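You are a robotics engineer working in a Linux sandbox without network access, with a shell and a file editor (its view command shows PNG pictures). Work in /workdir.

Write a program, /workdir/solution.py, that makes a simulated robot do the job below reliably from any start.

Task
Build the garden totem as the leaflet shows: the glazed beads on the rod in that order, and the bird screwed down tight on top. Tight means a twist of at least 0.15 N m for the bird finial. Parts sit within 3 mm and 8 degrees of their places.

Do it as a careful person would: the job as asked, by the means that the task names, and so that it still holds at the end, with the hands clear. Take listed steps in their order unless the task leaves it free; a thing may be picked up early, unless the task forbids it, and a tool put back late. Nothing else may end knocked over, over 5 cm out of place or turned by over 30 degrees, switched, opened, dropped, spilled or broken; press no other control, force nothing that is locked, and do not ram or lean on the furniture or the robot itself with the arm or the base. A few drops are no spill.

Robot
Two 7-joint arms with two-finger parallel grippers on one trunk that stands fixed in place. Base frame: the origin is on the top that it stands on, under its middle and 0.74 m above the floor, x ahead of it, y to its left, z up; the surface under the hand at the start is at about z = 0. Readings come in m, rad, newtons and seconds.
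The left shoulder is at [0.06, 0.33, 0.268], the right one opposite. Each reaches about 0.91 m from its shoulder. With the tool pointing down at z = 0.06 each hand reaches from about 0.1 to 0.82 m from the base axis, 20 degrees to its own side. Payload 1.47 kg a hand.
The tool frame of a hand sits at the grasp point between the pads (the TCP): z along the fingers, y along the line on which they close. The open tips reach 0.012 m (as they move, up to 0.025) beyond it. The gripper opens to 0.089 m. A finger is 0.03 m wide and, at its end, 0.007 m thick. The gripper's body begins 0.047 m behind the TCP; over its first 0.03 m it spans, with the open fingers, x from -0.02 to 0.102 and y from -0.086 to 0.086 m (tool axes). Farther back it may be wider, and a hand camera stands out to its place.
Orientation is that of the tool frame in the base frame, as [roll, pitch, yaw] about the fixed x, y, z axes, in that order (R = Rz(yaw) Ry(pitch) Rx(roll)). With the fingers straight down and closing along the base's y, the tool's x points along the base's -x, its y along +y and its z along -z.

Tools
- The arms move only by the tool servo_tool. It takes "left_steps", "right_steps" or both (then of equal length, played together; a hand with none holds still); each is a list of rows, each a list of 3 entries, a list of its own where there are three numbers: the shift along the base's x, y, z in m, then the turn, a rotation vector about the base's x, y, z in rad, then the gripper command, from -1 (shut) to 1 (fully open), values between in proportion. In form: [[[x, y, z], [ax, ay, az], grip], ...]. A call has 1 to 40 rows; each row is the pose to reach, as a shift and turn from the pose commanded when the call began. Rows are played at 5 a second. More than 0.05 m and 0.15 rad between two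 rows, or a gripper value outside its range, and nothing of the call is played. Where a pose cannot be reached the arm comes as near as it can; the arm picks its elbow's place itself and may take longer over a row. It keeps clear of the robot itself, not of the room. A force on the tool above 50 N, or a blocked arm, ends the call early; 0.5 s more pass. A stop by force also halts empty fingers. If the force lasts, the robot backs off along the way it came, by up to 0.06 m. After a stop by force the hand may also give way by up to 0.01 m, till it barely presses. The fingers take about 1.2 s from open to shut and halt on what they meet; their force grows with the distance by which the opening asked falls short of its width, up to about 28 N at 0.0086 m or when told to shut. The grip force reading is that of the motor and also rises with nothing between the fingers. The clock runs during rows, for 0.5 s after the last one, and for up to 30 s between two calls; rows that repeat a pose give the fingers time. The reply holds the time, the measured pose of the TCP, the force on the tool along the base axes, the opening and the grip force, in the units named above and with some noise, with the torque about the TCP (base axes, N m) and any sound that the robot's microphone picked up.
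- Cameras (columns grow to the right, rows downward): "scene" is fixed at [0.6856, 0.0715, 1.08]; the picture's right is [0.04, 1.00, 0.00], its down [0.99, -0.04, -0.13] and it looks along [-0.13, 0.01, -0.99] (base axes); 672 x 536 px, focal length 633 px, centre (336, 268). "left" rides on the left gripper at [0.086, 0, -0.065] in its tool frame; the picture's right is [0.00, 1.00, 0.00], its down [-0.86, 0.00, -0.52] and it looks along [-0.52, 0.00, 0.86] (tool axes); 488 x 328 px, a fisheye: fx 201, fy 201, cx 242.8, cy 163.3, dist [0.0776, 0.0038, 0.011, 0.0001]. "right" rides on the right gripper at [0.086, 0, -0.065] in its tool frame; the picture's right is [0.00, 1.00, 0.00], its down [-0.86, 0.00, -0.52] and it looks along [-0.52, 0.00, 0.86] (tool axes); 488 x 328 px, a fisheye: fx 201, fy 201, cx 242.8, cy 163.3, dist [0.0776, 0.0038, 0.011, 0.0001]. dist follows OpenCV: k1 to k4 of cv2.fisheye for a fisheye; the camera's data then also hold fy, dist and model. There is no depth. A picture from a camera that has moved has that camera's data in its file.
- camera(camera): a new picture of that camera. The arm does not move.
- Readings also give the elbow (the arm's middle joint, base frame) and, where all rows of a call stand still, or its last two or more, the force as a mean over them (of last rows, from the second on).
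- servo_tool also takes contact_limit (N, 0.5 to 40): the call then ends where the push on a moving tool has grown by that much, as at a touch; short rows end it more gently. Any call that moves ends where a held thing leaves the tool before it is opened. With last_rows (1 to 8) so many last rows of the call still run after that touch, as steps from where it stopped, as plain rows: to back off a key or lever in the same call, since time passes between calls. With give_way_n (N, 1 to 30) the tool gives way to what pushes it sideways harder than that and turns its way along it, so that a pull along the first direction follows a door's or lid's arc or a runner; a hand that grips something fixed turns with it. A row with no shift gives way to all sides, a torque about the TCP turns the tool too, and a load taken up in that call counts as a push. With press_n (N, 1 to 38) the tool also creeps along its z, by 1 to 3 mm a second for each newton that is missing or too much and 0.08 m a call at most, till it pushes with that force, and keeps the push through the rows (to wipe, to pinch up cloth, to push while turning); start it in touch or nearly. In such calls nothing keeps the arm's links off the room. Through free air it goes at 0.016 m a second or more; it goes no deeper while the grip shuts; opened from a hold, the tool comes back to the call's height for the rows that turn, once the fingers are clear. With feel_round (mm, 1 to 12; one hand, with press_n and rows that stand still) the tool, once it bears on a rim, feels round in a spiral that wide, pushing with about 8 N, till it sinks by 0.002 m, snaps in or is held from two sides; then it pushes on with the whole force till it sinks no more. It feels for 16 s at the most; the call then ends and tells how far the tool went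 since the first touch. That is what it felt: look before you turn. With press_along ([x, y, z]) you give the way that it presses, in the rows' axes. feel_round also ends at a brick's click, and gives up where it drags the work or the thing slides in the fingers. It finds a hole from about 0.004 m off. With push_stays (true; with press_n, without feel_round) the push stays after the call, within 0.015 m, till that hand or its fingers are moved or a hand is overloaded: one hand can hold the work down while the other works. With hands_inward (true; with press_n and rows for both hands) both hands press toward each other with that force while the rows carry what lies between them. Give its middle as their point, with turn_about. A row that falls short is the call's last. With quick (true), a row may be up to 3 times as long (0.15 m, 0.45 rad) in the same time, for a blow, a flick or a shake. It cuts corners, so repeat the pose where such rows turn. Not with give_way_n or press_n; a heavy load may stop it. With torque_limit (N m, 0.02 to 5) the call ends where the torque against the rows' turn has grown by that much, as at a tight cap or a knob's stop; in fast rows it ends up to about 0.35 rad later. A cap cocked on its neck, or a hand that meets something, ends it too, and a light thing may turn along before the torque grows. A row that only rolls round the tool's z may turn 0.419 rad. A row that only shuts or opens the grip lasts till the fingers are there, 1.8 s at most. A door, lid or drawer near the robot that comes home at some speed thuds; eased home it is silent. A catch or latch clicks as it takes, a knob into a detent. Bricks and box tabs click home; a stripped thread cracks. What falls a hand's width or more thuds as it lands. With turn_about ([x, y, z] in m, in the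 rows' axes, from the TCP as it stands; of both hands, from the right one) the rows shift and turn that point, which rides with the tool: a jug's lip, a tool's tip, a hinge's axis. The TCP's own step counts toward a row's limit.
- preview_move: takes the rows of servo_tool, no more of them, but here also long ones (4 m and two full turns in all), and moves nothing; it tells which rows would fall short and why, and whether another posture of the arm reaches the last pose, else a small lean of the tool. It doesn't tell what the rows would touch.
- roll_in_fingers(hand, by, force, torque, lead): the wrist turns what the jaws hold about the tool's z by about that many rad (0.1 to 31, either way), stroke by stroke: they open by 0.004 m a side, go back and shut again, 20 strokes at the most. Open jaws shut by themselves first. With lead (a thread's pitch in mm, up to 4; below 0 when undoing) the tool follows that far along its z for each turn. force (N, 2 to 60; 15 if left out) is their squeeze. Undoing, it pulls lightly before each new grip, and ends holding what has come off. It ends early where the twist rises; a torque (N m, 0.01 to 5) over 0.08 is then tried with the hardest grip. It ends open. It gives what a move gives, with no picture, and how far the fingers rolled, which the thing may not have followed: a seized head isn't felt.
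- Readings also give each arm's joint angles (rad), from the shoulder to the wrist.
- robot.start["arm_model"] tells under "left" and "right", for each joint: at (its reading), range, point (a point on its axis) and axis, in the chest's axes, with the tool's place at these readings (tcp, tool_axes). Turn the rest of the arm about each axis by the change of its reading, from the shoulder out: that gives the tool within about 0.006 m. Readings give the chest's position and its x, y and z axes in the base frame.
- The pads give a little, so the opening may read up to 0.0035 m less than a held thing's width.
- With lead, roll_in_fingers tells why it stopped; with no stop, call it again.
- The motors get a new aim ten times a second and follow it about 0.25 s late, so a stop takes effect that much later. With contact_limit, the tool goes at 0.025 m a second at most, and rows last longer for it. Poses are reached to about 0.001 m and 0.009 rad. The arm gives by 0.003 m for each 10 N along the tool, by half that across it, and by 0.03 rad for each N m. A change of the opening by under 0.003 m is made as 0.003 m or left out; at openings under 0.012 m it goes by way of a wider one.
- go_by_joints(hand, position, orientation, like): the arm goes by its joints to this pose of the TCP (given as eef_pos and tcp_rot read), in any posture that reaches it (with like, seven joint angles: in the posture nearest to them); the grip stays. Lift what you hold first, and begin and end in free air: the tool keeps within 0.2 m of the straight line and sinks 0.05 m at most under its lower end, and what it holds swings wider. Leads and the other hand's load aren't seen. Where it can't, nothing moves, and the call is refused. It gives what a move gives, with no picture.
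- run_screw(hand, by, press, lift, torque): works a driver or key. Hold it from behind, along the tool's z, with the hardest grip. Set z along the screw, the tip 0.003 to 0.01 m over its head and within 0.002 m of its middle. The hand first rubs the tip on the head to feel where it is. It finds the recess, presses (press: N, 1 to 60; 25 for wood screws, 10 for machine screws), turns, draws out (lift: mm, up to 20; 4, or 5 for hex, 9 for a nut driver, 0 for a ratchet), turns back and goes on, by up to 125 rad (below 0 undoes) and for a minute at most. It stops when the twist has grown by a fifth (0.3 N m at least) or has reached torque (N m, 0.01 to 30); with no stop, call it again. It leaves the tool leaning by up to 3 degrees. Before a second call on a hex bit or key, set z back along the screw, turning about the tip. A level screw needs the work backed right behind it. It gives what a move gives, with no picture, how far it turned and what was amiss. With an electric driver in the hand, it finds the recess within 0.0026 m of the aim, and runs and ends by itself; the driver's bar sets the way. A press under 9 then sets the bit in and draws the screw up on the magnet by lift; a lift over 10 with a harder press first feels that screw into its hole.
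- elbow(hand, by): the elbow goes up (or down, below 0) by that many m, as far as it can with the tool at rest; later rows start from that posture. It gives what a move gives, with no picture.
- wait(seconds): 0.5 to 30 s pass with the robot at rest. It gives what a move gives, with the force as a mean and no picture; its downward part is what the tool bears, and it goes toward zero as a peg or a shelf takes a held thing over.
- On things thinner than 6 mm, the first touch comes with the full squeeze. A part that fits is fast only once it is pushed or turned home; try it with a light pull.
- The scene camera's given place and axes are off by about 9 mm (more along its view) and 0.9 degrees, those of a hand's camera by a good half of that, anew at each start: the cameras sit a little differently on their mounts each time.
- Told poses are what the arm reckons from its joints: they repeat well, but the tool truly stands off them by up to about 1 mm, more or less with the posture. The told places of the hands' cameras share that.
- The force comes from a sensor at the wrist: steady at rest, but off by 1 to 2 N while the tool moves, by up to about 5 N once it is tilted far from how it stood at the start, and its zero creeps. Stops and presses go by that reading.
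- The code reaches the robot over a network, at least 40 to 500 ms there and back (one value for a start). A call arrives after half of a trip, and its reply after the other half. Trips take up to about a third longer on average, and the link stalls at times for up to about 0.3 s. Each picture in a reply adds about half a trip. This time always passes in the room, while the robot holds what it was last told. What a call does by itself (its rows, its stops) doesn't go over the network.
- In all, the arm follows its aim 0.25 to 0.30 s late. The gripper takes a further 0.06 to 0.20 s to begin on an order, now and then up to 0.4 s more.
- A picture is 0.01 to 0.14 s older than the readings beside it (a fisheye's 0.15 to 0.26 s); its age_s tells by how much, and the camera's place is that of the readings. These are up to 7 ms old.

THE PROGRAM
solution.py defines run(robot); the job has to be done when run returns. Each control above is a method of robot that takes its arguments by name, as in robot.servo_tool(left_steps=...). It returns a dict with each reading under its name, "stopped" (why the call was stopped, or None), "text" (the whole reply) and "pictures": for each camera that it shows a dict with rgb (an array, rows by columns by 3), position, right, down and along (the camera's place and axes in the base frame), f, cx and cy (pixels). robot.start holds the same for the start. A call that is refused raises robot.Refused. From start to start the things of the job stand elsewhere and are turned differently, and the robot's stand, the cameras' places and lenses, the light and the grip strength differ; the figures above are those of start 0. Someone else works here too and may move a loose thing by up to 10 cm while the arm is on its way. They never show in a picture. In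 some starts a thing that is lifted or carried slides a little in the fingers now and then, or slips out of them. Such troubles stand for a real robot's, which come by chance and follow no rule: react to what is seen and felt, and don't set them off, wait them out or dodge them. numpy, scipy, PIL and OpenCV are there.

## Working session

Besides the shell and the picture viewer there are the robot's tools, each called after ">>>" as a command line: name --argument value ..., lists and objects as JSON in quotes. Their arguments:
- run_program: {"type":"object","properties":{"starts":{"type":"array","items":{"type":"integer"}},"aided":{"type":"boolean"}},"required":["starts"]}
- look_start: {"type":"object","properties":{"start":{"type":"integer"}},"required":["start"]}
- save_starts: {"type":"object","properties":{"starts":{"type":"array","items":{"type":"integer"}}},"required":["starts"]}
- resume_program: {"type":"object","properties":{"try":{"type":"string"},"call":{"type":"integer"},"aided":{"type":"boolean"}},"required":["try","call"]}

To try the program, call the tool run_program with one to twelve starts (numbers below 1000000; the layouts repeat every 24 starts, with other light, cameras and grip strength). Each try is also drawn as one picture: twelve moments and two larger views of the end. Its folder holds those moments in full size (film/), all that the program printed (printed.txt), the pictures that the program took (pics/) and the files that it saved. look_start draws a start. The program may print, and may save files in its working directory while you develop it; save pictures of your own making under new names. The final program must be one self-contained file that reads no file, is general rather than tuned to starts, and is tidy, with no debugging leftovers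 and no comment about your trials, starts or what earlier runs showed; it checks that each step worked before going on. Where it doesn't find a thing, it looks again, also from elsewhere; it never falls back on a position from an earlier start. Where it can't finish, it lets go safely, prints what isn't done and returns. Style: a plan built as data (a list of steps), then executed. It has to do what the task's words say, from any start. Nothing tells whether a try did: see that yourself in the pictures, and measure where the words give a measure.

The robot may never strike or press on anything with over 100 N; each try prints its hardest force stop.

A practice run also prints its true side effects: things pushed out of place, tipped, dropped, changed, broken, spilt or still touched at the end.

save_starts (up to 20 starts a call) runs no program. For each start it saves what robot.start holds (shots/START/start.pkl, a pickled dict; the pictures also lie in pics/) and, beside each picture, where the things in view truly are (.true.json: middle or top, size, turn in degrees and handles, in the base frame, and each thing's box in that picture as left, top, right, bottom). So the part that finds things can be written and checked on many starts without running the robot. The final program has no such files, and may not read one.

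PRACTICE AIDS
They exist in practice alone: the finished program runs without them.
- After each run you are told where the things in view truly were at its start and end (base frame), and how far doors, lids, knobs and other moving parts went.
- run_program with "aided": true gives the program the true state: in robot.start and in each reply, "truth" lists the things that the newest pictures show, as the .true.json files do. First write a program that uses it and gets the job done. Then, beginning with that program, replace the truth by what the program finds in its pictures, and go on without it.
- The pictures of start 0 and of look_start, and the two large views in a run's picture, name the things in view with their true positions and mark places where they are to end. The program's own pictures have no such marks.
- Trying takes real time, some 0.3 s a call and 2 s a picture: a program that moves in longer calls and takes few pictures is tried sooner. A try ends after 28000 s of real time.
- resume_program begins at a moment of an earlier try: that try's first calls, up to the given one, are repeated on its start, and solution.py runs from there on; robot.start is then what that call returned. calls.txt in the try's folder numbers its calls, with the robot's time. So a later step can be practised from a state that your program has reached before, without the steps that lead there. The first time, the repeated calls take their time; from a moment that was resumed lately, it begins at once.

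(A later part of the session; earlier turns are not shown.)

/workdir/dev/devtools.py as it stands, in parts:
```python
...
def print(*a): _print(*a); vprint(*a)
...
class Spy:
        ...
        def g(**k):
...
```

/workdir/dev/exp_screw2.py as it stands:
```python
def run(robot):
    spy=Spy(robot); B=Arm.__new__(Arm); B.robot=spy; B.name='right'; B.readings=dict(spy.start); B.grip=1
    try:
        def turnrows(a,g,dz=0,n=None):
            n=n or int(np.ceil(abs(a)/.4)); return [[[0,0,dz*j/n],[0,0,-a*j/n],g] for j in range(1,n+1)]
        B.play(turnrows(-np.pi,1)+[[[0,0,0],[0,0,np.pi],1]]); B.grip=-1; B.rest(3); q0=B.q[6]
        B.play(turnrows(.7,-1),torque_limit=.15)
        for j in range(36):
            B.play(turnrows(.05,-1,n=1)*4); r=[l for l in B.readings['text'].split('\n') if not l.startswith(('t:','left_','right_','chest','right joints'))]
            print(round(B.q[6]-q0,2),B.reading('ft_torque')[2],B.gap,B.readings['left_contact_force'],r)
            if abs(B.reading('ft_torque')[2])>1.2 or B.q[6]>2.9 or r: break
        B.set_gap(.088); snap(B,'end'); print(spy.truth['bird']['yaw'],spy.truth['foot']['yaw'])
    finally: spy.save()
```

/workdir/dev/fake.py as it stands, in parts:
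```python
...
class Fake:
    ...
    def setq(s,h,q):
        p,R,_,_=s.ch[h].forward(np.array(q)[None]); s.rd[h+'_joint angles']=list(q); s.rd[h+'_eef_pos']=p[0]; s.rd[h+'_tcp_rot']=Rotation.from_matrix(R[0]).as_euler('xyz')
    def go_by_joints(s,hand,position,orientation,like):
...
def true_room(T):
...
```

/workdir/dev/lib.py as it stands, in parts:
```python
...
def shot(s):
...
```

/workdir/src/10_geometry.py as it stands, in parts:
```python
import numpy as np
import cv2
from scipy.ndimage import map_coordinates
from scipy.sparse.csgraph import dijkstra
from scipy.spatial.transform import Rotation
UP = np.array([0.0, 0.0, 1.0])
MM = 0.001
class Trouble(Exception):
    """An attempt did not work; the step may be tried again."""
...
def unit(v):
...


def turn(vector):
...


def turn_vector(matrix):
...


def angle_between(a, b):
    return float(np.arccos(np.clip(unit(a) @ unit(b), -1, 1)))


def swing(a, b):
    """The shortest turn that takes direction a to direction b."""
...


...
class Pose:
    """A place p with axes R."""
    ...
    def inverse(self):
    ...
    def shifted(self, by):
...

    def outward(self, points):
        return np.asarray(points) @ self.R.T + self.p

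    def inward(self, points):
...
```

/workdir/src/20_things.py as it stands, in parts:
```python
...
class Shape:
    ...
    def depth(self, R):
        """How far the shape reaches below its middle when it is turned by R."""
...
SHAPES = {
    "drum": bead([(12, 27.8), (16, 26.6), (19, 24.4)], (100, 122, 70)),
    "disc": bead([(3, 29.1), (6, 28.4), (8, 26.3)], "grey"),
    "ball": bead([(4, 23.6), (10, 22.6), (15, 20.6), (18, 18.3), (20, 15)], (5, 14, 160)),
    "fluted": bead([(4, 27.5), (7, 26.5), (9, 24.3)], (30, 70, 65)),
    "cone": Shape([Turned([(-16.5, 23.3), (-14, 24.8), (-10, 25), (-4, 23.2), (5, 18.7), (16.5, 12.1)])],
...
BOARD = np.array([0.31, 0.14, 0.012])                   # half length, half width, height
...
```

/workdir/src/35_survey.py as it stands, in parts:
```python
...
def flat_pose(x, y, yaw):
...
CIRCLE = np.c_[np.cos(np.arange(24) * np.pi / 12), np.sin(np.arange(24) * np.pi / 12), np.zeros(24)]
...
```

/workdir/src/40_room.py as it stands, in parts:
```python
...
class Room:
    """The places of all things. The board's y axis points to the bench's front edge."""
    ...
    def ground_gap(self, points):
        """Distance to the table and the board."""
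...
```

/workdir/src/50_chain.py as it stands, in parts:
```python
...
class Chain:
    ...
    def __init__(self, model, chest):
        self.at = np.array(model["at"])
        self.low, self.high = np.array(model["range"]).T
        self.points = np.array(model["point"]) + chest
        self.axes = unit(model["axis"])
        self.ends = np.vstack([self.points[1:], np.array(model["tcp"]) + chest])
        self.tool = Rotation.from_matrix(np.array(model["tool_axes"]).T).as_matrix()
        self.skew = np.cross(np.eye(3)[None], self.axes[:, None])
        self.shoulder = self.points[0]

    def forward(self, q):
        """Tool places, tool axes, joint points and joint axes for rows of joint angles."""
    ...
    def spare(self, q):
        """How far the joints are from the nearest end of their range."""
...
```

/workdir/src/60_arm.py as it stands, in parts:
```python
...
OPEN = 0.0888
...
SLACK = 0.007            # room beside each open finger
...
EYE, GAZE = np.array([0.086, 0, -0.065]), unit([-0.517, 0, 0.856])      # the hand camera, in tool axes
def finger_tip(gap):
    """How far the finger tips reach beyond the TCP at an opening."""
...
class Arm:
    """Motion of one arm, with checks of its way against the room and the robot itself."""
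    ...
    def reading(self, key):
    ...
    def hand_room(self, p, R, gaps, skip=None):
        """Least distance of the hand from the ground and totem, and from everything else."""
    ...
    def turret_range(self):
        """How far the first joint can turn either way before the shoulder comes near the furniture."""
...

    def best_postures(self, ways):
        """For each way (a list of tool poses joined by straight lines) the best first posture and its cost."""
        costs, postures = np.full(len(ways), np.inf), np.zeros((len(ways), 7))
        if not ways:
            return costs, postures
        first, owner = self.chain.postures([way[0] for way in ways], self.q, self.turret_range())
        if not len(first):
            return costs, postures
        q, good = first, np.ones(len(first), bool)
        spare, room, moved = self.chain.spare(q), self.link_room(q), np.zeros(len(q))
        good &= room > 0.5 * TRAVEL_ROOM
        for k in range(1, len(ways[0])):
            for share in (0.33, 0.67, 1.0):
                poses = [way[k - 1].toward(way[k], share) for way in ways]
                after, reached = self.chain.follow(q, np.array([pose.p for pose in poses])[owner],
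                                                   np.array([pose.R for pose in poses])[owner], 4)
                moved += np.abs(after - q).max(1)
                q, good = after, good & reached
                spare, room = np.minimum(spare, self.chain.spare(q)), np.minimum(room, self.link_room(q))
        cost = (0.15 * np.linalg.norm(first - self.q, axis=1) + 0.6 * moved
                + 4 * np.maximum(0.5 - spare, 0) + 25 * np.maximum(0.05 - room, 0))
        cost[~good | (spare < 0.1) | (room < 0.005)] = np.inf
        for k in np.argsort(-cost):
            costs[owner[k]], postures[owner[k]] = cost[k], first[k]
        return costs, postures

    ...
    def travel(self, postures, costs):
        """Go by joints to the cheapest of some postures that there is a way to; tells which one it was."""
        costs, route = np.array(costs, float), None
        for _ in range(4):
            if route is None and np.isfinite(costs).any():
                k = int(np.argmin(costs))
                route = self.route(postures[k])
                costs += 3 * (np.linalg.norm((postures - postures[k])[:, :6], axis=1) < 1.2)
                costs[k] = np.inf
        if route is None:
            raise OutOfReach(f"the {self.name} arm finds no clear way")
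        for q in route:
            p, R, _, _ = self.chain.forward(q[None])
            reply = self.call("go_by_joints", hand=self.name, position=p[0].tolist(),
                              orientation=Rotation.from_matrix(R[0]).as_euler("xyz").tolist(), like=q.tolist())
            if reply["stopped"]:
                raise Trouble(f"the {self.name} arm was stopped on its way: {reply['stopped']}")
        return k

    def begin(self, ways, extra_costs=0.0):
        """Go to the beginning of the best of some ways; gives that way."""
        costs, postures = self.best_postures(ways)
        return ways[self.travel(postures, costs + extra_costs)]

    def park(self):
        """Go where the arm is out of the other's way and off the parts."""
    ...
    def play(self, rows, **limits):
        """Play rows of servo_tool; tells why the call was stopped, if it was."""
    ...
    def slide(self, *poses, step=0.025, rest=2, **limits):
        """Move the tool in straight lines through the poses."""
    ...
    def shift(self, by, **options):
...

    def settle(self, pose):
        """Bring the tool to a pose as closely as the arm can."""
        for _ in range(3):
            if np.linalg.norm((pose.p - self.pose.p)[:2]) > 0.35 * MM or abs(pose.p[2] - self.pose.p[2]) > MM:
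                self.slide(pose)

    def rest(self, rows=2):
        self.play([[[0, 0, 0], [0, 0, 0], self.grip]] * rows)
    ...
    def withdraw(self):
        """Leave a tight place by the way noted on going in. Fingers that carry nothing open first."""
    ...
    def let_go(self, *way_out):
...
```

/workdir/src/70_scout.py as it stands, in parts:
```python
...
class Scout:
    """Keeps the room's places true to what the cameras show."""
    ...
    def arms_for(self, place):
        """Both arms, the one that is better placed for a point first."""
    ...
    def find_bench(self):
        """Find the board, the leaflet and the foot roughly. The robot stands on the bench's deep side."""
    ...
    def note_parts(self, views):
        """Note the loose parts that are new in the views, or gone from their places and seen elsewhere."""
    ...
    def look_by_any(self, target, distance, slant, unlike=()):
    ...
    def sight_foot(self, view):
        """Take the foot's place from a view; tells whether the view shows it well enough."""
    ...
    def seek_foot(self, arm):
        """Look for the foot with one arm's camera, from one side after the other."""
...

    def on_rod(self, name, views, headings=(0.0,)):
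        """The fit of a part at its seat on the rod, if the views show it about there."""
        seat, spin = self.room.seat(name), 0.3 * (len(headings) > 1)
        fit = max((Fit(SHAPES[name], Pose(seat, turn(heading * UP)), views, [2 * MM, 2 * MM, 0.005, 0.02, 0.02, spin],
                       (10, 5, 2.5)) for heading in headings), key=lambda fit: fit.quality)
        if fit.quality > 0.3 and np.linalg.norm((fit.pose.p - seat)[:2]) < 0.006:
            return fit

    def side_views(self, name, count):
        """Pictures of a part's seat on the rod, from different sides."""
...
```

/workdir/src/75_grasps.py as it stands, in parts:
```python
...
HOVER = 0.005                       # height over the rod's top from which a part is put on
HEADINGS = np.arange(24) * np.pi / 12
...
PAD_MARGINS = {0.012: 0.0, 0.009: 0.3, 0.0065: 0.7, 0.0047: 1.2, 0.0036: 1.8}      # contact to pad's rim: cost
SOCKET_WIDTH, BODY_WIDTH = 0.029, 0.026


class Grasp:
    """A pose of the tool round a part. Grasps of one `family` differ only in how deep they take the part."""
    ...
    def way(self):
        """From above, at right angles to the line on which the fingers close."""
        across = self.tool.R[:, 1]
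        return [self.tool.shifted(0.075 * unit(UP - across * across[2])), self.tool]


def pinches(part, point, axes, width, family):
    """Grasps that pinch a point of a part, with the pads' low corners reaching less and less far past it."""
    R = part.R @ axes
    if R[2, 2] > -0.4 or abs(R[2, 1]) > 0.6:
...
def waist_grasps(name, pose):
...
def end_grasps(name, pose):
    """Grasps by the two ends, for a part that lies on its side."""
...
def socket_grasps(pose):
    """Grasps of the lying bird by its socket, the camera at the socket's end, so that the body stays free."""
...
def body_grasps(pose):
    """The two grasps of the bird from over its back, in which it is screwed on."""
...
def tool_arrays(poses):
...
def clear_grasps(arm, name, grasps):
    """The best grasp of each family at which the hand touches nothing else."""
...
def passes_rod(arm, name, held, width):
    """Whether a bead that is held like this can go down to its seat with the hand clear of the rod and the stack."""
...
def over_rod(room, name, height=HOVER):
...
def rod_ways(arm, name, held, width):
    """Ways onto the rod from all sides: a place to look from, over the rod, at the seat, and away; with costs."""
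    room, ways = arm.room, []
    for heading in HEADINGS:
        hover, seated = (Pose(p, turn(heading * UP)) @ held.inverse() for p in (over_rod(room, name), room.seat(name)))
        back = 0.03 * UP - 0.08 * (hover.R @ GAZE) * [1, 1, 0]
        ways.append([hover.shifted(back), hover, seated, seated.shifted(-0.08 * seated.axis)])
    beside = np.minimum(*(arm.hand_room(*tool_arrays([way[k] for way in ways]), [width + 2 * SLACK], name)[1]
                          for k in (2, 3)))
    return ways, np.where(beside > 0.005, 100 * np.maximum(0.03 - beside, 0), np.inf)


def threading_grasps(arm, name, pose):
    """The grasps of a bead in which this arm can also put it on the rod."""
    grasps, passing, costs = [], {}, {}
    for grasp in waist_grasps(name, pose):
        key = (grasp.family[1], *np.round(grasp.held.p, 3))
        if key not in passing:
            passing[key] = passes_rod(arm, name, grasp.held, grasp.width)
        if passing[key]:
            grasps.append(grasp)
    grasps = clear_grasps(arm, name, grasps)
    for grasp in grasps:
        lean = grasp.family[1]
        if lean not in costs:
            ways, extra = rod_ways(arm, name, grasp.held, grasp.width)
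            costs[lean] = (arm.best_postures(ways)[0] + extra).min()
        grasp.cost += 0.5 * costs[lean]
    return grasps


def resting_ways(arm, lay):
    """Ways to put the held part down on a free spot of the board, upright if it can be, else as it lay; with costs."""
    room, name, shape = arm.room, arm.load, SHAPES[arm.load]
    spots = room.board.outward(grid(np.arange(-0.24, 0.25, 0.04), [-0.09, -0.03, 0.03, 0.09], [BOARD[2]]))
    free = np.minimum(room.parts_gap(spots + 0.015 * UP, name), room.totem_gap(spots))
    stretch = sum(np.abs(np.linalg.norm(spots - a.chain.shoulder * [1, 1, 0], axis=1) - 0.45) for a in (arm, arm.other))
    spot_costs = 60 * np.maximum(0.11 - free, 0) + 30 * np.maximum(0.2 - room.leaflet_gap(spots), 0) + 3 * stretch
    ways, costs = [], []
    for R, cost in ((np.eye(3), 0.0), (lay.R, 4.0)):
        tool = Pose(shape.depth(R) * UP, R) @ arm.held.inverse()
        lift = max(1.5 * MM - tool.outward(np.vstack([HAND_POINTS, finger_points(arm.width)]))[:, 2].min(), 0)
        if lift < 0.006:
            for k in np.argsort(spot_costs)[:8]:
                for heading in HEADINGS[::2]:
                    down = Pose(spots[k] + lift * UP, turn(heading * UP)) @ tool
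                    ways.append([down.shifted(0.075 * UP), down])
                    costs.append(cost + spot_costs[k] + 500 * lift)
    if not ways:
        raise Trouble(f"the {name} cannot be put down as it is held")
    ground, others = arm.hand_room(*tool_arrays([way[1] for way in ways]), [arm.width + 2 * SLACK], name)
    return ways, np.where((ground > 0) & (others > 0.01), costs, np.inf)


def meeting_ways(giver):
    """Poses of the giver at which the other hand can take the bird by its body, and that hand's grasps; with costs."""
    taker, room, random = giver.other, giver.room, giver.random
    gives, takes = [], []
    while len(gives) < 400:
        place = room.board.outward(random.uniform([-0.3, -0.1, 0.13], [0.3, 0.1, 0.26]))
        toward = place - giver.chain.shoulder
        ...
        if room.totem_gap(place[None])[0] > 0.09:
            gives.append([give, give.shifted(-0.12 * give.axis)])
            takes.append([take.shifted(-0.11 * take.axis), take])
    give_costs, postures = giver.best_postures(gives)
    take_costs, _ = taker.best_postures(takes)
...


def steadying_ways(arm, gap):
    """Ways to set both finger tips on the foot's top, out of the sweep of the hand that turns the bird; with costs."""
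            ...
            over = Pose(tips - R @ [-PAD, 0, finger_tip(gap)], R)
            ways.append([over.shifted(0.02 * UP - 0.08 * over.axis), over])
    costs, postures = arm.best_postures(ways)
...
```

```bash
cd /workdir && python3 - <<'E'
p='src/50_chain.py'; s=open(p).read()
s=s.replace('''        self.shoulder = self.points[0]
''','''        self.shoulder = self.points[0]
        self.wrist_sense = np.sign(self.axes[6] @ self.tool[:, 2])
''')
open(p,'w').write(s)

p='src/60_arm.py'; s=open(p).read()
s=s.replace('''    def best_postures(self, ways):
        """For each way (a list of tool poses joined by straight lines) the best first posture and its cost."""''','''    def best_postures(self, ways, roll=0.0):
        """For each way (tool poses joined by straight lines, then a roll) the best first posture and its cost."""''')
s=s.replace('''        cost = (0.15 * np.linalg.norm(first''','''        spare = np.minimum(spare, self.chain.spare(q + np.eye(7)[6] * self.chain.wrist_sense * roll))
        cost = (0.15 * np.linalg.norm(first''')
s=s.replace('''    def begin(self, ways, extra_costs=0.0):
        """Go to the beginning of the best of some ways; gives that way."""
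        costs, postures = self.best_postures(ways)''','''    def begin(self, ways, extra_costs=0.0, roll=0.0):
        """Go to the beginning of the best of some ways; gives that way."""
        costs, postures = self.best_postures(ways, roll)''')
s=s.replace('''    def settle(self, pose):''','''    def ease(self, pose):
        """Move slowly to a pose that should be reached without a touch."""
        stopped = self.slide(pose, contact_limit=8)
        if stopped:
            raise Trouble(f"the {self.name} hand did not get through: {stopped}")

    def settle(self, pose):''')
s=s.replace('''        for _ in range(3):
            if np.linalg.norm((pose.p - self.pose.p)[:2]) > 0.35 * MM or abs(pose.p[2] - self.pose.p[2]) > MM:
                self.slide(pose)
''','''        for _ in range(3):
            miss = pose.p - self.pose.p
            if np.linalg.norm(miss * [1, 1, 0.4]) > 0.4 * MM or np.linalg.norm(turn_vector(pose.R @ self.pose.R.T)) > 0.02:
                self.slide(pose)
''')
open(p,'w').write(s)

p='src/75_grasps.py'; s=open(p).read()
s=s.replace('''        return [self.tool.shifted(0.075 * unit(UP - across * across[2])), self.tool]
''','''        return [self.tool.shifted(0.075 * unit(UP - across * across[2])), self.tool]

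    def reversed(self):
        """The same pinch with the camera on the other side."""
        return Grasp(self.part, self.tool @ flat_pose(0, 0, np.pi), self.width, self.cost, ("reversed", self.family))
''')
s=s.replace('''def threading_grasps(''','''def reaches_rod(arm):
    """Whether an arm can set the bird on the rod."""
    ways, extra = rod_ways(arm, "bird", body_grasps(Pose([0, 0, 0]))[0].held, BODY_WIDTH)
    return np.isfinite(arm.best_postures(ways, FIRST_TURN)[0] + extra).any()


def threading_grasps(''')
s=s.replace('''SOCKET_WIDTH, BODY_WIDTH = 0.029, 0.026
''','''SOCKET_WIDTH, BODY_WIDTH = 0.029, 0.026
FIRST_TURN = 4.0                    # rad that the bird is turned under a light push to start its thread
''')
a=s.index("        if lift < 0.006:"); b=s.index("    ground, others = arm.hand_room(*tool_arrays([way[1] for way in ways]), [arm.width")
s=s[:a]+'''        for k in np.argsort(spot_costs)[:8]:
            for heading in HEADINGS[::2]:
                down = Pose(spots[k] + lift * UP, turn(heading * UP)) @ tool
                ways.append([down.shifted(0.075 * UP), down])
                costs.append(cost + spot_costs[k] + 700 * lift)
'''+s[b:]
open(p,'w').write(s)
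E
cat > src/80_job.py <<'E'


# ---------------------------------------------------------------- the steps of the job

PITCH = 1.25 * MM                   # of the thread
TIGHT = 0.15                        # N m


class Job:
    """The steps that the plan is made of. Each checks its result and raises Trouble if it has not worked."""

    def __init__(self, robot):
        self.room, readings = Room(), dict(robot.start)
        left, right = self.arms = [Arm(robot, name, self.room, readings) for name in ("left", "right")]
        left.other, right.other = right, left
        self.scout = Scout(robot, self.room, self.arms)

    # ---- picking up and putting down

    def close_on(self, arm, name, grasp):
        """Slide the open fingers round a part and shut them."""
        arm.width, arm.way_out = grasp.width, [arm.pose]
        arm.ease(grasp.tool)
        arm.set_gap(0)
        if abs(arm.gap - grasp.width) > 0.005:
            raise Trouble(f"the fingers did not close on the {name} as expected")
        arm.load, arm.held = name, grasp.held

    def take(self, arm, name, grasps):
        """Pick a loose part up by the best of some grasps."""
        costs, postures = arm.best_postures([grasp.way() for grasp in grasps])
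        grasp = grasps[arm.travel(postures, costs + [grasp.cost for grasp in grasps])]
        arm.set_gap(grasp.width + 2 * SLACK)
        view = arm.view()
        self.scout.note_parts([view])
        fit = Fit(SHAPES[name], grasp.part, [view], [MM, MM, MM, 0, 0, 0], (5, 2.5))
        moved = fit.quality < 0.25 or np.linalg.norm(fit.pose.p - grasp.part.p) > 0.008
        if moved or not clear_grasps(arm, name, [grasp]):
            raise Trouble(f"the {name} or its neighbours do not lie as they did")
        self.close_on(arm, name, grasp)
        arm.withdraw()
        self.sight_load(arm, [arm.view()])

    def take_by_any(self, name, grasps_for):
        """Pick a part up with whichever arm can; gives that arm, or None."""
        for arm in self.scout.arms_for(self.room.loose[name].p):
            try:
                arm.other.park()
                self.take(arm, name, grasps_for(arm))
                return arm
            except OutOfReach:
                continue

    def sight_load(self, arm, views):
        """Measure how the part lies in the fingers."""
        if not arm.holds:
            raise Trouble(f"the {arm.load} has slipped out of the fingers")
        spreads = [0.004, 0.004, 0.004, 0.1, 0.1, 0.1 * (arm.load == "bird")]
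        fit = max((Fit(SHAPES[arm.load], arm.pose @ arm.held, views, spreads, searches, held=True)
                   for searches in ((6, 4, 2.5), (24, 12, 6, 4, 2.5))), key=lambda fit: fit.quality)
        if fit.quality < 0.3:
            raise Trouble(f"the {arm.load} is not to be made out in the fingers")
        held = arm.pose.inverse() @ fit.pose
        if arm.load != "bird":
            held.p[1] = arm.held.p[1]
            held.R = held.R if angle_between(held.axis, arm.held.axis) > 0.07 else arm.held.R
        arm.held = held

    def put_down(self, arm):
        """Stand the held part on a free spot of the board."""
        name = arm.load
        arm.other.park()
        above, down = arm.begin(*resting_ways(arm, self.room.loose[name]))
        arm.way_out = [above]
        arm.ease(down.shifted(0.012 * UP))
        arm.slide(down.shifted(-0.003 * UP), step=0.003, contact_limit=4)
        self.room.loose[name] = arm.pose @ arm.held
        arm.let_go(above)

    def move_aside(self, name):
        """Bring a part that lies awkwardly to a better place."""
        pose = self.room.loose[name]
        grasps = [grasp.reversed() for grasp in socket_grasps(pose)] if name == "bird" else waist_grasps(name, pose)
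        arm = self.take_by_any(name, lambda arm: clear_grasps(arm, name, grasps + end_grasps(name, pose)))
        if arm is None:
            raise Trouble(f"neither hand can get at the {name}")
        self.put_down(arm)

    def fetch_bead(self, name):
        """Get a bead into a hand so that it can go on the rod; gives the arm."""
        for _ in range(3):
            pose = self.scout.locate(name)
            arm = self.take_by_any(name, lambda arm: threading_grasps(arm, name, pose))
            if arm:
                return arm
            self.move_aside(name)
        raise Trouble(f"there is no grasp of the {name} that suits the rod")

    def hand_over(self, giver):
        """Pass the bird, held by its socket, to the other hand, which takes it by its body."""
        taker = giver.other
        giver.travel(*meeting_ways(giver))
        tools = [grasp.tool for grasp in body_grasps(giver.pose @ giver.held)]
        costs, postures = taker.best_postures([[tool.backed(0.11), tool] for tool in tools])
        side = taker.travel(postures, costs)
        taker.set_gap(0.05)
        self.sight_load(giver, [taker.view(), giver.view()])
        self.close_on(taker, "bird", body_grasps(giver.pose @ giver.held)[side])
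        taker.way_out = []
        giver.let_go(giver.pose.backed(0.06))
        giver.way_out = [giver.pose.backed(0.06)]
        self.sight_load(taker, [taker.view(), giver.view()])
        giver.withdraw()
        giver.park()

    def fetch_bird(self):
        """Get the bird by its body into a hand that can set it on the rod; gives the arm."""
        for _ in range(3):
            pose = self.scout.locate("bird")
            if pose.tilt < 0.5:
                arm = self.take_by_any("bird", lambda arm: clear_grasps(arm, "bird", body_grasps(pose)) * reaches_rod(arm))
                if arm:
                    return arm
            giver = self.take_by_any("bird", lambda arm: clear_grasps(arm, "bird", socket_grasps(pose)))
            if giver is None:
                self.move_aside("bird")
                continue
            self.hand_over(giver)
            if reaches_rod(giver.other):
                return giver.other
            self.put_down(giver.other)
        raise Trouble("there is no grasp of the bird that suits the rod")

    # ---- at the rod

    def face_rod(self, arm, roll):
        """Bring the held part near the rod and see where the foot stands; gives the way onto the rod and the view."""
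        for _ in range(3):
            before = self.room.foot.p
            way = arm.begin(*rod_ways(arm, arm.load, arm.held, arm.width), roll)
            view = arm.view()
            if not self.scout.sight_foot(view):
                self.scout.seek_foot(arm)
            elif np.linalg.norm(self.room.foot.p - before) < 0.01:
                return way, view
        raise Trouble("the foot does not stay where it was seen")

    def set_on_rod(self, arm, depth, roll=0.0):
        """Lower the held part till the rod is at least `depth` deep in its hole, trying round about if need be."""
        name = arm.load
        way, view = self.face_rod(arm, roll)
        upright = way[1].R @ arm.held.R
        for offset in np.vstack([np.zeros(3), 2.5 * MM * CIRCLE[::4]]):
            self.sight_load(arm, [view])
            if name != "bird" and not passes_rod(arm, name, arm.held, arm.width):
                raise Trouble(f"the {name} has turned too far in the fingers")
            hover = Pose(over_rod(self.room, name) + offset, upright) @ arm.held.inverse()
            arm.way_out = [hover.shifted(0.01 * UP), way[0]]
            arm.ease(hover.shifted(0.003 * UP))
            arm.settle(hover)
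            arm.shift(-(HOVER + depth + 0.006) * UP, step=0.002, contact_limit=4)
            if arm.holds and hover.p[2] - arm.pose.p[2] > HOVER + depth:
                return
            arm.slide(hover.shifted(0.003 * UP))
            view = arm.view()
        raise Trouble(f"the {name} does not go onto the rod")

    def lower(self, arm):
        """Slide the held bead down the rod to its seat and let it go."""
        name = arm.load
        seated = self.room.seat(name)[2] - (arm.pose.R @ arm.held.p)[2]
        for _ in range(4):
            arm.shift((seated - 1.5 * MM - arm.pose.p[2]) * UP, step=0.01, contact_limit=10)
            if not arm.holds or arm.pose.p[2] < seated + 0.003:
                break
            arm.shift(0.003 * UP)
        else:
            raise Trouble(f"the {name} sticks on the rod")
        self.room.stack.append(name)
        arm.let_go(arm.pose.backed(0.08))

    def confirm(self, name, views=()):
        """The pose of a part on the rod, from the views or else from new ones."""
        fit = views and self.scout.on_rod(name, views) or self.scout.on_rod(name, self.scout.side_views(name, 2))
        if not fit:
            self.room.stack.remove(name)
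            raise Trouble(f"the {name} is not on the rod")
        self.room.loose.pop(name, None)
        return fit.pose

    def start_thread(self, arm):
        """Set the bird on the rod, turn it under a light push and let it go."""
        self.set_on_rod(arm, 0.0025, FIRST_TURN)
        bird = arm.pose @ arm.held
        arm.slide(*[Pose(bird.p, turn(-angle * UP) @ bird.R) @ arm.held.inverse()
                    for angle in np.arange(0.115, FIRST_TURN, 0.115)], press_n=3)
        self.room.stack.append("bird")
        arm.let_go(arm.pose.backed(0.075))

    def grip_on_rod(self, bird):
        """Grip the bird where it sits, with the tool in line with the rod; gives the arm and its idle twist reading."""
        seat = self.room.seat("bird")
        place = seat + np.clip(bird.p[2] - seat[2], 0, 0.009) * UP
        grasps = body_grasps(Pose(place, swing(bird.axis, UP) @ bird.R))
        for arm in self.scout.arms_for(seat):
            try:
                arm.other.park()
                costs, postures = arm.best_postures([grasp.way() for grasp in grasps])
                tool = grasps[arm.travel(postures, costs)].tool
            except OutOfReach:
                continue
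            arm.set_gap(OPEN)
            arm.width, arm.way_out = OPEN, [arm.pose]
            arm.ease(tool)
            arm.settle(tool)
            return arm
        raise Trouble("neither hand can get at the bird on the rod")

    def run_down(self, arm):
        """Turn the bird on, stroke by stroke, till the twist rises; the fingers are left shut on it."""
        lowest = self.room.seat("bird")[2] + finger_tip(BODY_WIDTH) - 0.009
        place = arm.pose.p
        for _ in range(22):
            angle = 1.5 - arm.chain.wrist_sense * arm.q[6]
            if angle > 0.3:
                arm.settle(Pose(place, swing(arm.pose.axis, -UP) @ arm.pose.R))
                arm.set_gap(0)
                if abs(arm.gap - BODY_WIDTH) > 0.006:
                    raise Trouble("the fingers did not close on the bird as expected")
                sink = np.clip(place[2] - lowest, 0, PITCH * angle / (2 * np.pi))
                if arm.roll(angle, sink, torque_limit=0.1):
                    return
                place = place - sink * UP
                arm.set_gap(OPEN)
            arm.roll(-np.pi)
        raise Trouble("the bird turns without coming to a stop")

    def steady_foot(self, arm):
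        """Press the foot down with two finger tips, so that it does not turn along."""
        gap = 0.07
        ways, postures, costs = steadying_ways(arm, gap)
        away, over = ways[arm.travel(postures, costs)]
        arm.set_gap(gap)
        arm.width, arm.way_out = gap - 2 * SLACK, [over, away]
        arm.ease(over)
        if not arm.shift(-0.025 * UP, step=0.002, contact_limit=4):
            raise Trouble("the fingers did not come to rest on the foot")
        arm.play([[[0, 0, 0], [0, 0, 0], arm.grip]] * 8, press_n=15, press_along=[0, 0, -1], push_stays=True)

    def tighten(self, arm):
        """Run the bird down and pull it up to twice the twist that counts as tight."""
        arm.rest(4)
        idle, twist = arm.reading("ft_torque")[2], 0.0
        self.run_down(arm)
        with suppress(OutOfReach):
            self.steady_foot(arm.other)
        for _ in range(24):
            arm.roll(0.05)
            twist = max(twist, arm.reading("ft_torque")[2] - idle)
            if twist > 2 * TIGHT:
                break
        arm.withdraw()
        arm.other.withdraw()
        if twist < 1.2 * TIGHT:
            raise Trouble(f"the bird takes a twist of only {twist:.2f} N m")

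    # ---- the steps

    def survey(self):
        self.scout.find_bench()
        self.scout.survey()

    def thread(self, name):
        views = []
        if name not in self.room.stack:
            arm = self.fetch_bead(name)
            self.set_on_rod(arm, 0.005)
            self.lower(arm)
            views = [arm.view()]
        self.confirm(name, views)

    def screw_on_bird(self):
        views = []
        if "bird" not in self.room.stack:
            arm = self.fetch_bird()
            self.start_thread(arm)
            views = [arm.view()]
        self.tighten(self.grip_on_rod(self.confirm("bird", views)))
        if self.confirm("bird").p[2] > self.room.seat("bird")[2] + 0.003:
            raise Trouble("the bird sits too high")

    def clear_hands(self):
        for arm in self.arms:
            arm.park()

    def tidy(self):
        """Bring both hands into free air and empty them. A part that has fallen is sought under the hand."""
        for arm in self.arms:
            if arm.load and not arm.holds:
                below = (arm.pose @ arm.held).p * [1, 1, 0]
                self.room.loose[arm.load] = Pose(below + 0.027 * UP)
                if np.linalg.norm(below - self.room.foot.p) < 0.015:
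                    self.room.stack.append(arm.load)
                arm.load = None
            arm.withdraw()
        for arm in self.arms:
            if arm.load:
                with suppress(Trouble):
                    self.sight_load(arm, [arm.view()])
                self.put_down(arm)


# ---------------------------------------------------------------- the plan

BEADS = ["drum", "disc", "ball", "fluted", "cone", "barrel"]        # as the leaflet shows them, from the foot up
ATTEMPTS = 6


def build_plan(job):
    """The job as a list of steps: what each is for, its action and the action's arguments."""
    return ([("find the foot and the parts", job.survey)]
            + [(f"put the {name} bead on the rod", job.thread, name) for name in BEADS]
            + [("screw the bird down tight", job.screw_on_bird), ("take the hands away", job.clear_hands)])


def carry_out(job, purpose, action, *arguments):
    """Try a step till it has worked; tells whether it has."""
    for _ in range(ATTEMPTS):
        try:
            job.tidy()
            action(*arguments)
            return True
        except Trouble as trouble:
            print(f"Trouble in the step '{purpose}': {trouble}")
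    return False


def run(robot):
    job = Job(robot)
    plan = build_plan(job)
    while plan and carry_out(job, *plan[0]):
        plan.pop(0)
    if plan and job.room.foot:
        carry_out(job, *plan[-1])
    for purpose, *_ in plan[:-1] or plan:
        print(f"Not done: {purpose}")
    if not plan:
        print("The totem is built and the bird is tight.")
E
python3 - <<'E'
p='/workdir/src/10_geometry.py'; s=open(p).read()
s='from contextlib import suppress\n\n'+s.replace('import numpy as np\nimport cv2\n','import cv2\nimport numpy as np\n')
s=s.replace('''    def outward(self, points):''','''    def backed(self, distance):
        return self.shifted(-distance * self.axis)

    def outward(self, points):''')
open(p,'w').write(s)
p='/workdir/src/75_grasps.py'; s=open(p).read()
s=s.replace('seated.shifted(-0.08 * seated.axis)','seated.backed(0.08)').replace('give.shifted(-0.12 * give.axis)','give.backed(0.12)').replace('take.shifted(-0.11 * take.axis)','take.backed(0.11)').replace('over.shifted(0.02 * UP - 0.08 * over.axis)','over.backed(0.08).shifted(0.02 * UP)')
s=s.replace("return np.isfinite(arm.best_postures(ways, FIRST_TURN)[0] + extra).any()","return bool(np.isfinite(arm.best_postures(ways, FIRST_TURN)[0] + extra).any())")
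open(p,'w').write(s)
p='/workdir/src/70_scout.py'; s=open(p).read()
s=s.replace('''    def on_rod(self, name, views, headings=(0.0,)):''','''    def on_rod(self, name, views):''')
s=s.replace('''        seat, spin = self.room.seat(name), 0.3 * (len(headings) > 1)
        fit = max((Fit(SHAPES[name], Pose(seat, turn(heading * UP)), views, [2 * MM, 2 * MM, 0.005, 0.02, 0.02, spin],
                       (10, 5, 2.5)) for heading in headings), key=lambda fit: fit.quality)
''','''        seat, bird = self.room.seat(name), name == "bird"
        guesses = [Pose(seat + 0.004 * UP, turn(k * np.pi / 6 * UP)) for k in range(12)] if bird else [Pose(seat)]
        fit = max((Fit(SHAPES[name], guess, views, [2 * MM, 2 * MM, 0.005, 0.02, 0.02, 0.3 * bird], (10, 5, 2.5))
                   for guess in guesses), key=lambda fit: fit.quality)
''')
open(p,'w').write(s)
E
cat > dev/t_job.py <<'E'
# planner test: the whole job on the kinematic fake, vision replaced by the truth
exec(open('/workdir/dev/lib.py').read()); exec(open('/workdir/dev/fake.py').read())
class V:
    def __init__(s,a): s.pose=a.pose@Pose(EYE)
    def __bool__(s): return True
Arm.view=lambda a:V(a)
def true_pose(n,t,room,sign=1):
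    p=np.array(t['centre']); tilt=np.radians(t['tilt']); Z=turn([0,0,np.radians(t['yaw'])])
    if t['tilt']>60: return Pose(p,Z@turn([sign*tilt,0,0]))
    l=room.board.inward(p); k=np.argmax(np.abs(l[:2])-BOARD[:2]); out=room.board.R[:,k]*np.sign(l[k])
    return Pose(p,turn(unit(np.cross(UP,out))*tilt))
class FF:
    def __init__(s,shape,pose,*a,**k): s.pose=pose; s.quality=1
Fit=FF
Scout.note_parts=lambda s,v:None
Scout.sight_foot=lambda s,v:True
def locate(s,n):
    vs=[]
    for k in range(2):
        v=s.look_by_any(s.room.loose[n].p,.19,.85,vs)
        if v is None: raise Trouble('no look')
        vs.append(v)
    return s.room.loose[n]
Scout.locate=locate
Scout.on_rod=lambda s,n,v:FF(0,Pose(s.room.seat(n),turn([0,0,rng.uniform(0,6)])))
def survey(s):
    for a in s.arms:
        if a.pose.p[2]<.3: a.shift((.3-a.pose.p[2])*UP)
    for a in sorted(s.arms,key=lambda a:np.linalg.norm(a.pose.p-s.room.foot.p)): a.park()
    s.room.leaflet_doubt=.01
Job.survey=survey
out=[]
_close=Job.close_on
def close_on(s,arm,name,g):
    ground,others=arm.hand_room(g.tool.p[None],g.tool.R[None],[g.width,g.width+2*SLACK],name)
    f=g.family; out.append('%s:%s%s c%.1f g%.0f o%.0f'%(name[:4],arm.name[0],('%d'%round(np.degrees(f[1])) if name!='bird' and not isinstance(f[0],str) else str(f)[:22] if isinstance(f,tuple) and isinstance(f[0],str) else ''),g.cost,ground[0]*1e3,min(others[0]*1e3,99)))
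    _close(s,arm,name,g)
Job.close_on=close_on
_set=Arm.set_gap
def set_gap(a,g):
    _set(a,g)
    if g==0: a.readings[a.name+'_finger_gap']=a.robot.hold[a.name]=a.width if a.width<OPEN else BODY_WIDTH
    else: a.robot.hold.pop(a.name,None)
Arm.set_gap=set_gap
_st=Fake.servo_tool
def st(s,**k):
    r=_st(s,**k); h='left' if 'left_steps' in k else 'right'
    if h in s.hold: r[h+'_finger_gap']=s.rd[h+'_finger_gap']=s.hold[h]
    if 'torque_limit' in k or (k.get('contact_limit')==4): r['stopped']='x'
    return r
Fake.servo_tool=st
def roll(a,angle,sink=0,**k):
    q=a.q; q[6]+=a.chain.wrist_sense*angle; a.robot.setq(a.name,q); a.readings.update(a.robot.rd); a.robot.rd[a.name+'_ft_torque']=[0,0,1]; return bool(k)
Arm.roll=roll
_pd=Job.put_down
def pd(s,a): n=a.load; _pd(s,a); P=s.room.loose[n]; P.p[2]+=.003; out.append('DOWN tilt%d'%np.degrees(P.tilt))
Job.put_down=pd
_sf=Job.steady_foot
def sf(s,a):
    try: _sf(s,a)
    except OutOfReach: out.append('NOSTEADY'); raise
Job.steady_foot=sf
ATTEMPTS=2
def one(s,sign=1,mess=None,only=None):
    global rng
    rng=np.random.default_rng(s); S,T=shot(s); r=Fake(S); r.hold={}; job=Job(r); room=job.room; room.__dict__.update(true_room(T).__dict__)
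    for n in room.loose: room.loose[n]=true_pose(n,T[n],room,sign)
    if mess: mess(room)
    out.clear(); t=time.time()
    for k,step in enumerate(build_plan(job)):
        if only and 0<k<7 and step[2] not in only: room.stack.append(step[2]); del room.loose[step[2]]; continue
        if only and k==7 and 'bird' not in only: break
        if not carry_out(job,*step): out.append('FAILED '+step[0]); break
    print(s,sign,' | '.join(out),'legs',r.legs,'t %.0f'%(time.time()-t),flush=True)
if __name__=='__main__':
    for s in eval(sys.argv[1]): one(s,int(sys.argv[2]) if len(sys.argv)>2 else 1)
E
export OMP_NUM_THREADS=1 OPENBLAS_NUM_THREADS=1; timeout 500 python3 dev/t_job.py "[1]"
```

```text
Trouble in the step 'screw the bird down tight': the bird has slipped out of the fingers
1 1 drum:l33 c1.1 g7 o15 | disc:r40 c3.5 g1 o15 | ball:r33 c1.1 g3 o32 | flut:l-60 c1.2 g3 o24 | cone:l33 c3.7 g2 o26 | barr:l0 c0.5 g4 o99 | bird:l c0.0 g6 o99 | bird:r c0.0 g84 o99 | bird:r c0.0 g6 o99 legs 67 t 14
```

```bash
cd /workdir && sed -i "s/if g==0: a.readings\[a.name+'_finger_gap'\]=a.robot.hold/if g==0: a.robot.rd[a.name+'_finger_gap']=a.readings[a.name+'_finger_gap']=a.robot.hold/" dev/t_job.py && export OMP_NUM_THREADS=1 OPENBLAS_NUM_THREADS=1; (timeout 550 python3 dev/t_job.py "[0,1,26]+list(range(3,12))" > /tmp/a.txt 2>&1 &) ; timeout 550 python3 dev/t_job.py "range(12,24)" > /tmp/b.txt 2>&1; sleep 5; cat /tmp/a.txt /tmp/b.txt
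```

```text
<string>:1548: UserWarning: Gimbal lock detected. Setting third angle to zero since it is not possible to uniquely determine all angles.
<string>:764: UserWarning: Gimbal lock detected. Setting third angle to zero since it is not possible to uniquely determine all angles.
/workdir/dev/t_job.py:47: UserWarning: Gimbal lock detected. Setting third angle to zero since it is not possible to uniquely determine all angles.
  r=_st(s,**k); h='left' if 'left_steps' in k else 'right'
0 1 drum:l33 c0.6 g6 o24 | disc:r40 c3.5 g1 o99 | ball:l-90 c3.3 g11 o5 | flut:l33 c2.6 g2 o58 | cone:l-45 c4.0 g1 o99 | barr:r0 c0.5 g4 o57 | bird:l c0.6 g3 o94 | bird:r c0.0 g85 o99 legs 61 t 13
1 1 drum:l33 c1.1 g7 o15 | disc:r40 c3.5 g1 o15 | ball:r33 c1.1 g3 o32 | flut:l-60 c1.2 g3 o24 | cone:l33 c3.7 g2 o26 | barr:l0 c0.5 g4 o99 | bird:l c0.0 g6 o99 | bird:r c0.0 g84 o99 legs 62 t 13
26 1 drum:l40 c1.0 g6 o18 | disc:l40 c2.7 g2 o19 | ball:l33 c1.0 g3 o71 | flut:l33 c2.5 g2 o85 | cone:l33 c3.7 g2 o99 | barr:l-45 c1.4 g4 o99 | bird:r c0.0 g6 o99 | bird:l c0.0 g34 o99 legs 60 t 12
3 1 drum:l50 c0.5 g8 o36 | disc:l40 c3.4 g1 o99 | ball:l33 c0.9 g3 o23 | flut:l33 c1.7 g3 o44 | cone:l33 c3.7 g2 o29 | barr:l-15 c1.0 g5 o99 | bird:l c0.0 g6 o99 | bird:r c0.0 g21 o99 | DOWN tilt0 | bird:l c0.0 g18 o99 legs 63 t 14
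4 1 drum:l33 c1.0 g7 o99 | disc:r40 c1.9 g3 o51 | ball:r33 c1.9 g6 o11 | flut:l33 c2.5 g2 o58 | cone:l-30 c3.6 g2 o17 | barr:r0 c0.6 g4 o77 | bird:l c0.0 g6 o99 | bird:r c0.0 g89 o99 legs 64 t 13
5 1 drum:l33 c1.0 g7 o32 | disc:r33 c3.5 g1 o18 | ball:r33 c1.1 g3 o44 | flut:l33 c2.6 g2 o62 | cone:r-30 c3.6 g2 o99 | barr:r0 c0.6 g4 o99 | bird:l c0.0 g6 o26 | bird:r c0.0 g32 o99 legs 61 t 13
Trouble in the step 'take the hands away': the right arm finds no clear way
6 1 drum:l33 c1.0 g7 o46 | disc:r40 c3.4 g1 o50 | ball:r33 c1.0 g3 o40 | flut:l-45 c2.7 g2 o99 | cone:r33 c3.7 g2 o99 | barr:r0 c0.6 g4 o99 | bird:l c0.0 g4 o28 | bird:r c0.0 g61 o99 legs 63 t 11
Trouble in the step 'screw the bird down tight': neither hand can get at the bird
Trouble in the step 'screw the bird down tight': neither hand can get at the bird
7 1 drum:l40 c0.6 g7 o32 | disc:r40 c3.8 g1 o82 | ball:r-60 c1.0 g4 o16 | flut:l-45 c2.8 g2 o99 | cone:l33 c3.8 g2 o99 | barr:r90 c0.7 g3 o83 | bird:l c0.0 g6 o99 | bird:r c0.0 g107 o68 | DOWN tilt0 | FAILED screw the bird down tight legs 55 t 11
8 1 drum:r33 c2.2 g6 o11 | disc:r40 c3.4 g1 o75 | ball:r33 c1.0 g3 o17 | flut:r33 c2.6 g2 o81 | cone:r33 c3.8 g2 o27 | barr:l33 c1.1 g4 o64 | bird:r('ends', 1, np.float64 c1.6 g5 o71 | DOWN tilt77 | bird:r c1.4 g2 o99 | bird:l c0.0 g109 o99 legs 64 t 15
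9 1 drum:l40 c1.0 g6 o23 | disc:l33 c2.1 g5 o12 | ball:l33 c1.0 g3 o96 | flut:l33 c2.6 g2 o31 | cone:l33 c3.7 g2 o34 | barr:l0 c0.5 g4 o99 | bird:l c0.0 g6 o99 | bird:r c0.0 g37 o99 | DOWN tilt0 | bird:l c0.0 g18 o99 legs 59 t 14
Trouble in the step 'screw the bird down tight': the left arm finds no clear way
Trouble in the step 'take the hands away': the left arm finds no clear way
10 1 drum:l33 c1.1 g7 o15 | disc:r33 c3.4 g1 o29 | ball:r33 c0.6 g4 o99 | flut:l33 c2.6 g2 o15 | cone:l-30 c3.6 g2 o37 | barr:l0 c0.5 g4 o99 | bird:l c0.0 g6 o18 | bird:r c0.0 g97 o99 | DOWN tilt0 | bird:r c0.0 g18 o99 legs 71 t 18
12 1 drum:l40 c1.3 g5 o36 | disc:l40 c3.4 g1 o99 | ball:l33 c1.3 g3 o39 | flut:l33 c2.5 g2 o20 | cone:l33 c3.7 g2 o24 | barr:l0 c0.5 g4 o99 | bird:r c0.7 g3 o99 | bird:l c0.0 g86 o99 legs 54 t 13
<string>:1548: UserWarning: Gimbal lock detected. Setting third angle to zero since it is not possible to uniquely determine all angles.
<string>:764: UserWarning: Gimbal lock detected. Setting third angle to zero since it is not possible to uniquely determine all angles.
/workdir/dev/t_job.py:47: UserWarning: Gimbal lock detected. Setting third angle to zero since it is not possible to uniquely determine all angles.
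  r=_st(s,**k); h='left' if 'left_steps' in k else 'right'
13 1 drum:r33 c1.4 g3 o25 | disc:l40 c1.2 g5 o20 | ball:l33 c1.0 g3 o32 | flut:l33 c2.5 g2 o58 | cone:r33 c3.7 g2 o85 | barr:l-90 c0.7 g3 o16 | bird:l('ends', -1, np.float6 c0.8 g4 o99 | DOWN tilt75 | bird:l c1.0 g4 o99 | bird:r c0.0 g118 o83 | DOWN tilt0 | bird:l c0.0 g18 o51 legs 71 t 16
Trouble in the step 'screw the bird down tight': neither hand can get at the bird
Trouble in the step 'screw the bird down tight': neither hand can get at the bird
14 1 drum:r33 c1.2 g7 o35 | disc:l33 c3.4 g1 o30 | ball:r33 c1.0 g3 o22 | flut:r-60 c1.2 g3 o76 | cone:r33 c2.1 g8 o88 | barr:r15 c0.9 g5 o99 | FAILED screw the bird down tight legs 51 t 11
15 1 drum:l33 c1.1 g7 o16 | disc:l33 c3.4 g1 o35 | ball:l33 c0.9 g3 o26 | flut:l33 c2.6 g2 o32 | cone:l-30 c2.0 g8 o99 | barr:l15 c1.0 g5 o99 | bird:l c0.0 g6 o95 | bird:r c0.0 g166 o99 | DOWN tilt0 | bird:l c0.0 g18 o99 legs 55 t 13
16 1 drum:l33 c1.0 g7 o20 | disc:r33 c3.4 g1 o18 | ball:r33 c1.0 g3 o51 | flut:l33 c2.5 g2 o89 | cone:r-30 c2.0 g7 o99 | barr:r0 c0.6 g4 o99 | bird:l c0.0 g6 o99 | bird:r c0.0 g93 o99 legs 59 t 12
17 1 drum:l33 c1.1 g7 o56 | disc:r33 c3.5 g1 o37 | ball:r33 c1.0 g3 o16 | flut:r33 c0.6 g5 o24 | cone:l33 c3.8 g2 o26 | barr:r0 c0.5 g4 o99 | bird:l c0.0 g6 o99 | bird:r c0.0 g41 o99 legs 65 t 10
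18 1 drum:l33 c1.1 g7 o37 | disc:r40 c3.4 g1 o44 | ball:r33 c1.0 g3 o27 | flut:l33 c2.5 g2 o25 | cone:l33 c3.8 g2 o99 | barr:r0 c0.5 g4 o99 | bird:l c1.8 g3 o19 | bird:r c0.0 g102 o65 legs 67 t 11
19 1 drum:l40 c0.5 g9 o34 | disc:l40 c1.8 g3 o25 | ball:l33 c1.0 g3 o17 | flut:l33 c2.7 g2 o14 | cone:l33 c3.7 g2 o99 | barr:l-15 c0.9 g5 o99 | bird:l c0.0 g6 o99 | bird:r c0.0 g69 o99 | DOWN tilt0 | bird:l c0.0 g18 o99 legs 62 t 15
20 1 drum:l33 c1.1 g7 o38 | disc:l50 c1.0 g4 o35 | ball:l33 c1.1 g3 o16 | flut:l33 c2.6 g2 o31 | cone:l33 c2.2 g5 o99 | barr:l0 c0.5 g4 o99 | bird:r c0.0 g6 o48 | bird:l c0.0 g98 o99 legs 56 t 17
21 1 drum:l40 c1.0 g6 o35 | disc:r33 c4.4 g1 o11 | ball:l33 c1.0 g3 o20 | flut:l33 c2.6 g2 o54 | cone:r33 c3.7 g2 o37 | barr:l-15 c0.9 g5 o55 | bird:l c0.0 g5 o99 | bird:r c0.0 g78 o99 legs 66 t 13
22 1 drum:l33 c1.1 g7 o31 | disc:r33 c3.4 g1 o27 | ball:l33 c1.0 g3 o18 | flut:l33 c2.6 g2 o45 | cone:l33 c3.8 g2 o99 | barr:r-30 c1.2 g4 o99 | bird:l c0.0 g6 o77 | bird:r c0.0 g128 o99 legs 64 t 13
23 1 drum:l33 c1.1 g7 o26 | disc:r40 c1.3 g3 o72 | ball:r33 c1.1 g3 o29 | flut:l40 c0.7 g4 o17 | cone:r-45 c2.4 g4 o99 | barr:l90 c5.3 g3 o2 | bird:l c1.7 g4 o99 | bird:r c0.0 g98 o66 legs 71 t 13
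```

```bash
cd /workdir && python3 - <<'E'
p='/workdir/src/10_geometry.py'; s=open(p).read()
s=s.replace('''def angle_between(''','''def roll_pitch_yaw(R):
    yaw = np.arctan2(R[1, 0], R[0, 0])
    rest = turn(-yaw * UP) @ R
    return np.array([np.arctan2(-rest[1, 2], rest[1, 1]), np.arctan2(-rest[2, 0], rest[0, 0]), yaw])


def angle_between(''')
open(p,'w').write(s)
p='/workdir/src/60_arm.py'; s=open(p).read()
s=s.replace('orientation=Rotation.from_matrix(R[0]).as_euler("xyz").tolist()','orientation=roll_pitch_yaw(R[0]).tolist()')
open(p,'w').write(s)
p='/workdir/dev/fake.py'; s=open(p).read()
s=s.replace("Rotation.from_matrix(R[0]).as_euler('xyz')","roll_pitch_yaw(R[0])")
open(p,'w').write(s)
E
cat > /tmp/d.py <<'E'
__name__='x'; exec(open('/workdir/dev/t_job.py').read())
for s in (7,3,13,14):
    S,T=shot(s); r=Fake(S); r.hold={}; job=Job(r); room=job.room; room.__dict__.update(true_room(T).__dict__); job.survey()
    print(s,T['foot']['centre'],room.board.inward([0.06,.33,0]),room.board.inward([0.06,-.33,0]),room.leaflet.p,room.back)
    room.stack=list(BEADS); room.loose={}
    for a in job.arms:
        ways,extra=rod_ways(a,'bird',body_grasps(Pose([0,0,0]))[0].held,BODY_WIDTH)
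        print(a.name,a.turret_range(),extra.min(),a.best_postures(ways,4)[0].min(),a.best_postures(ways)[0].min(),a.best_postures([w[:3] for w in ways],4)[0].min(),a.best_postures([w[1:3] for w in ways],4)[0].min())
t=T['bird']; print(t,room.board.inward(t['centre']))
for sg in(1,-1):
    P=true_pose('bird',t,room,sg); print(P.R,SHAPES['bird'].depth(P.R),room.ground_gap(P.outward(SHAPES['bird'].points)).min())
    for a in job.arms:
        for G in (socket_grasps(P),[g.reversed() for g in socket_grasps(P)],end_grasps('bird',P)):
            C=clear_grasps(a,'bird',G); print(a.name,len(G),len(C),a.best_postures([g.way() for g in C])[0].min(initial=99))
E
python3 /tmp/d.py
```

```text
7 [0.435, 0.09, 0.12] [-0.24 -0.4   0.  ] [ 0.42 -0.39  0.  ] [0.19 0.01 0.  ] 0.645
left (np.float64(0.6916659663865545), np.float64(3.0043300000000004)) 0.0 0.35942850369113 0.35942850369113 0.22265810379226958 0.1381932166814192
right (np.float64(0.4863328571428573), np.float64(3.0043300000000004)) 0.0 inf inf inf inf
3 [0.56, 0.185, 0.12] [-0.5   0.13  0.  ] [-0.5  -0.54  0.  ] [ 0.59 -0.12  0.  ] 0.645
left (np.float64(-3.0043300000000004), np.float64(3.0043300000000004)) 0.0 0.4229662735138625 0.4229662735138625 0.28558767699214604 0.21641035344753812
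right (np.float64(-1.9263311764705884), np.float64(1.9263311764705884)) 0.0 inf inf inf inf
13 [0.46, 0.185, 0.12] [-0.4   0.13  0.  ] [-0.4  -0.54  0.  ] [ 0.45 -0.12  0.  ] 0.645
left (np.float64(-3.0043300000000004), np.float64(3.0043300000000004)) 0.0 0.4291243056010434 0.4291243056010434 0.29062468667547087 0.2021585860163902
right (np.float64(-1.9263311764705884), np.float64(1.9263311764705884)) 0.0 inf inf 0.459152798746152 0.4237523157910174
14 [0.44, -0.185, 0.12] [ 0.38 -0.54  0.  ] [0.38 0.13 0.  ] [0.43 0.13 0.  ] 0.645
left (np.float64(-1.9263311764705884), np.float64(1.9263311764705884)) 0.0 0.9875874853225705 0.7460122111801457 0.6787468398205345 0.596711528975184
right (np.float64(-3.0043300000000004), np.float64(3.0043300000000004)) 0.0 0.8302114646900511 0.4183459242483491 0.6921031918544952 0.6307761210095315
{'name': 'bird finial', 'centre': [0.767, -0.118, 0.017], 'size': [0.067, 0.029, 0.054], 'yaw': -75.0, 'tilt': 83, 'foot_top_z': [0.0, 0.035], 'box': [473, 185, 504, 219]} [-0.33 -0.09  0.02]
[[ 0.26  0.12 -0.96]
 [-0.97  0.03 -0.26]
 [ 0.    0.99  0.12]] 0.017598842070794565 -0.0013634737811271894
left 38 1 99.0
left 38 1 99.0
left 90 14 99.0
right 38 1 99.0
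right 38 1 99.0
right 90 14 99.0
[[ 0.26  0.12  0.96]
 [-0.97  0.03  0.26]
 [ 0.   -0.99  0.12]] 0.017598842070794565 -0.011250231441920167
left 38 0 99.0
left 38 0 99.0
left 90 0 99.0
right 38 0 99.0
right 38 0 99.0
right 90 0 99.0
```

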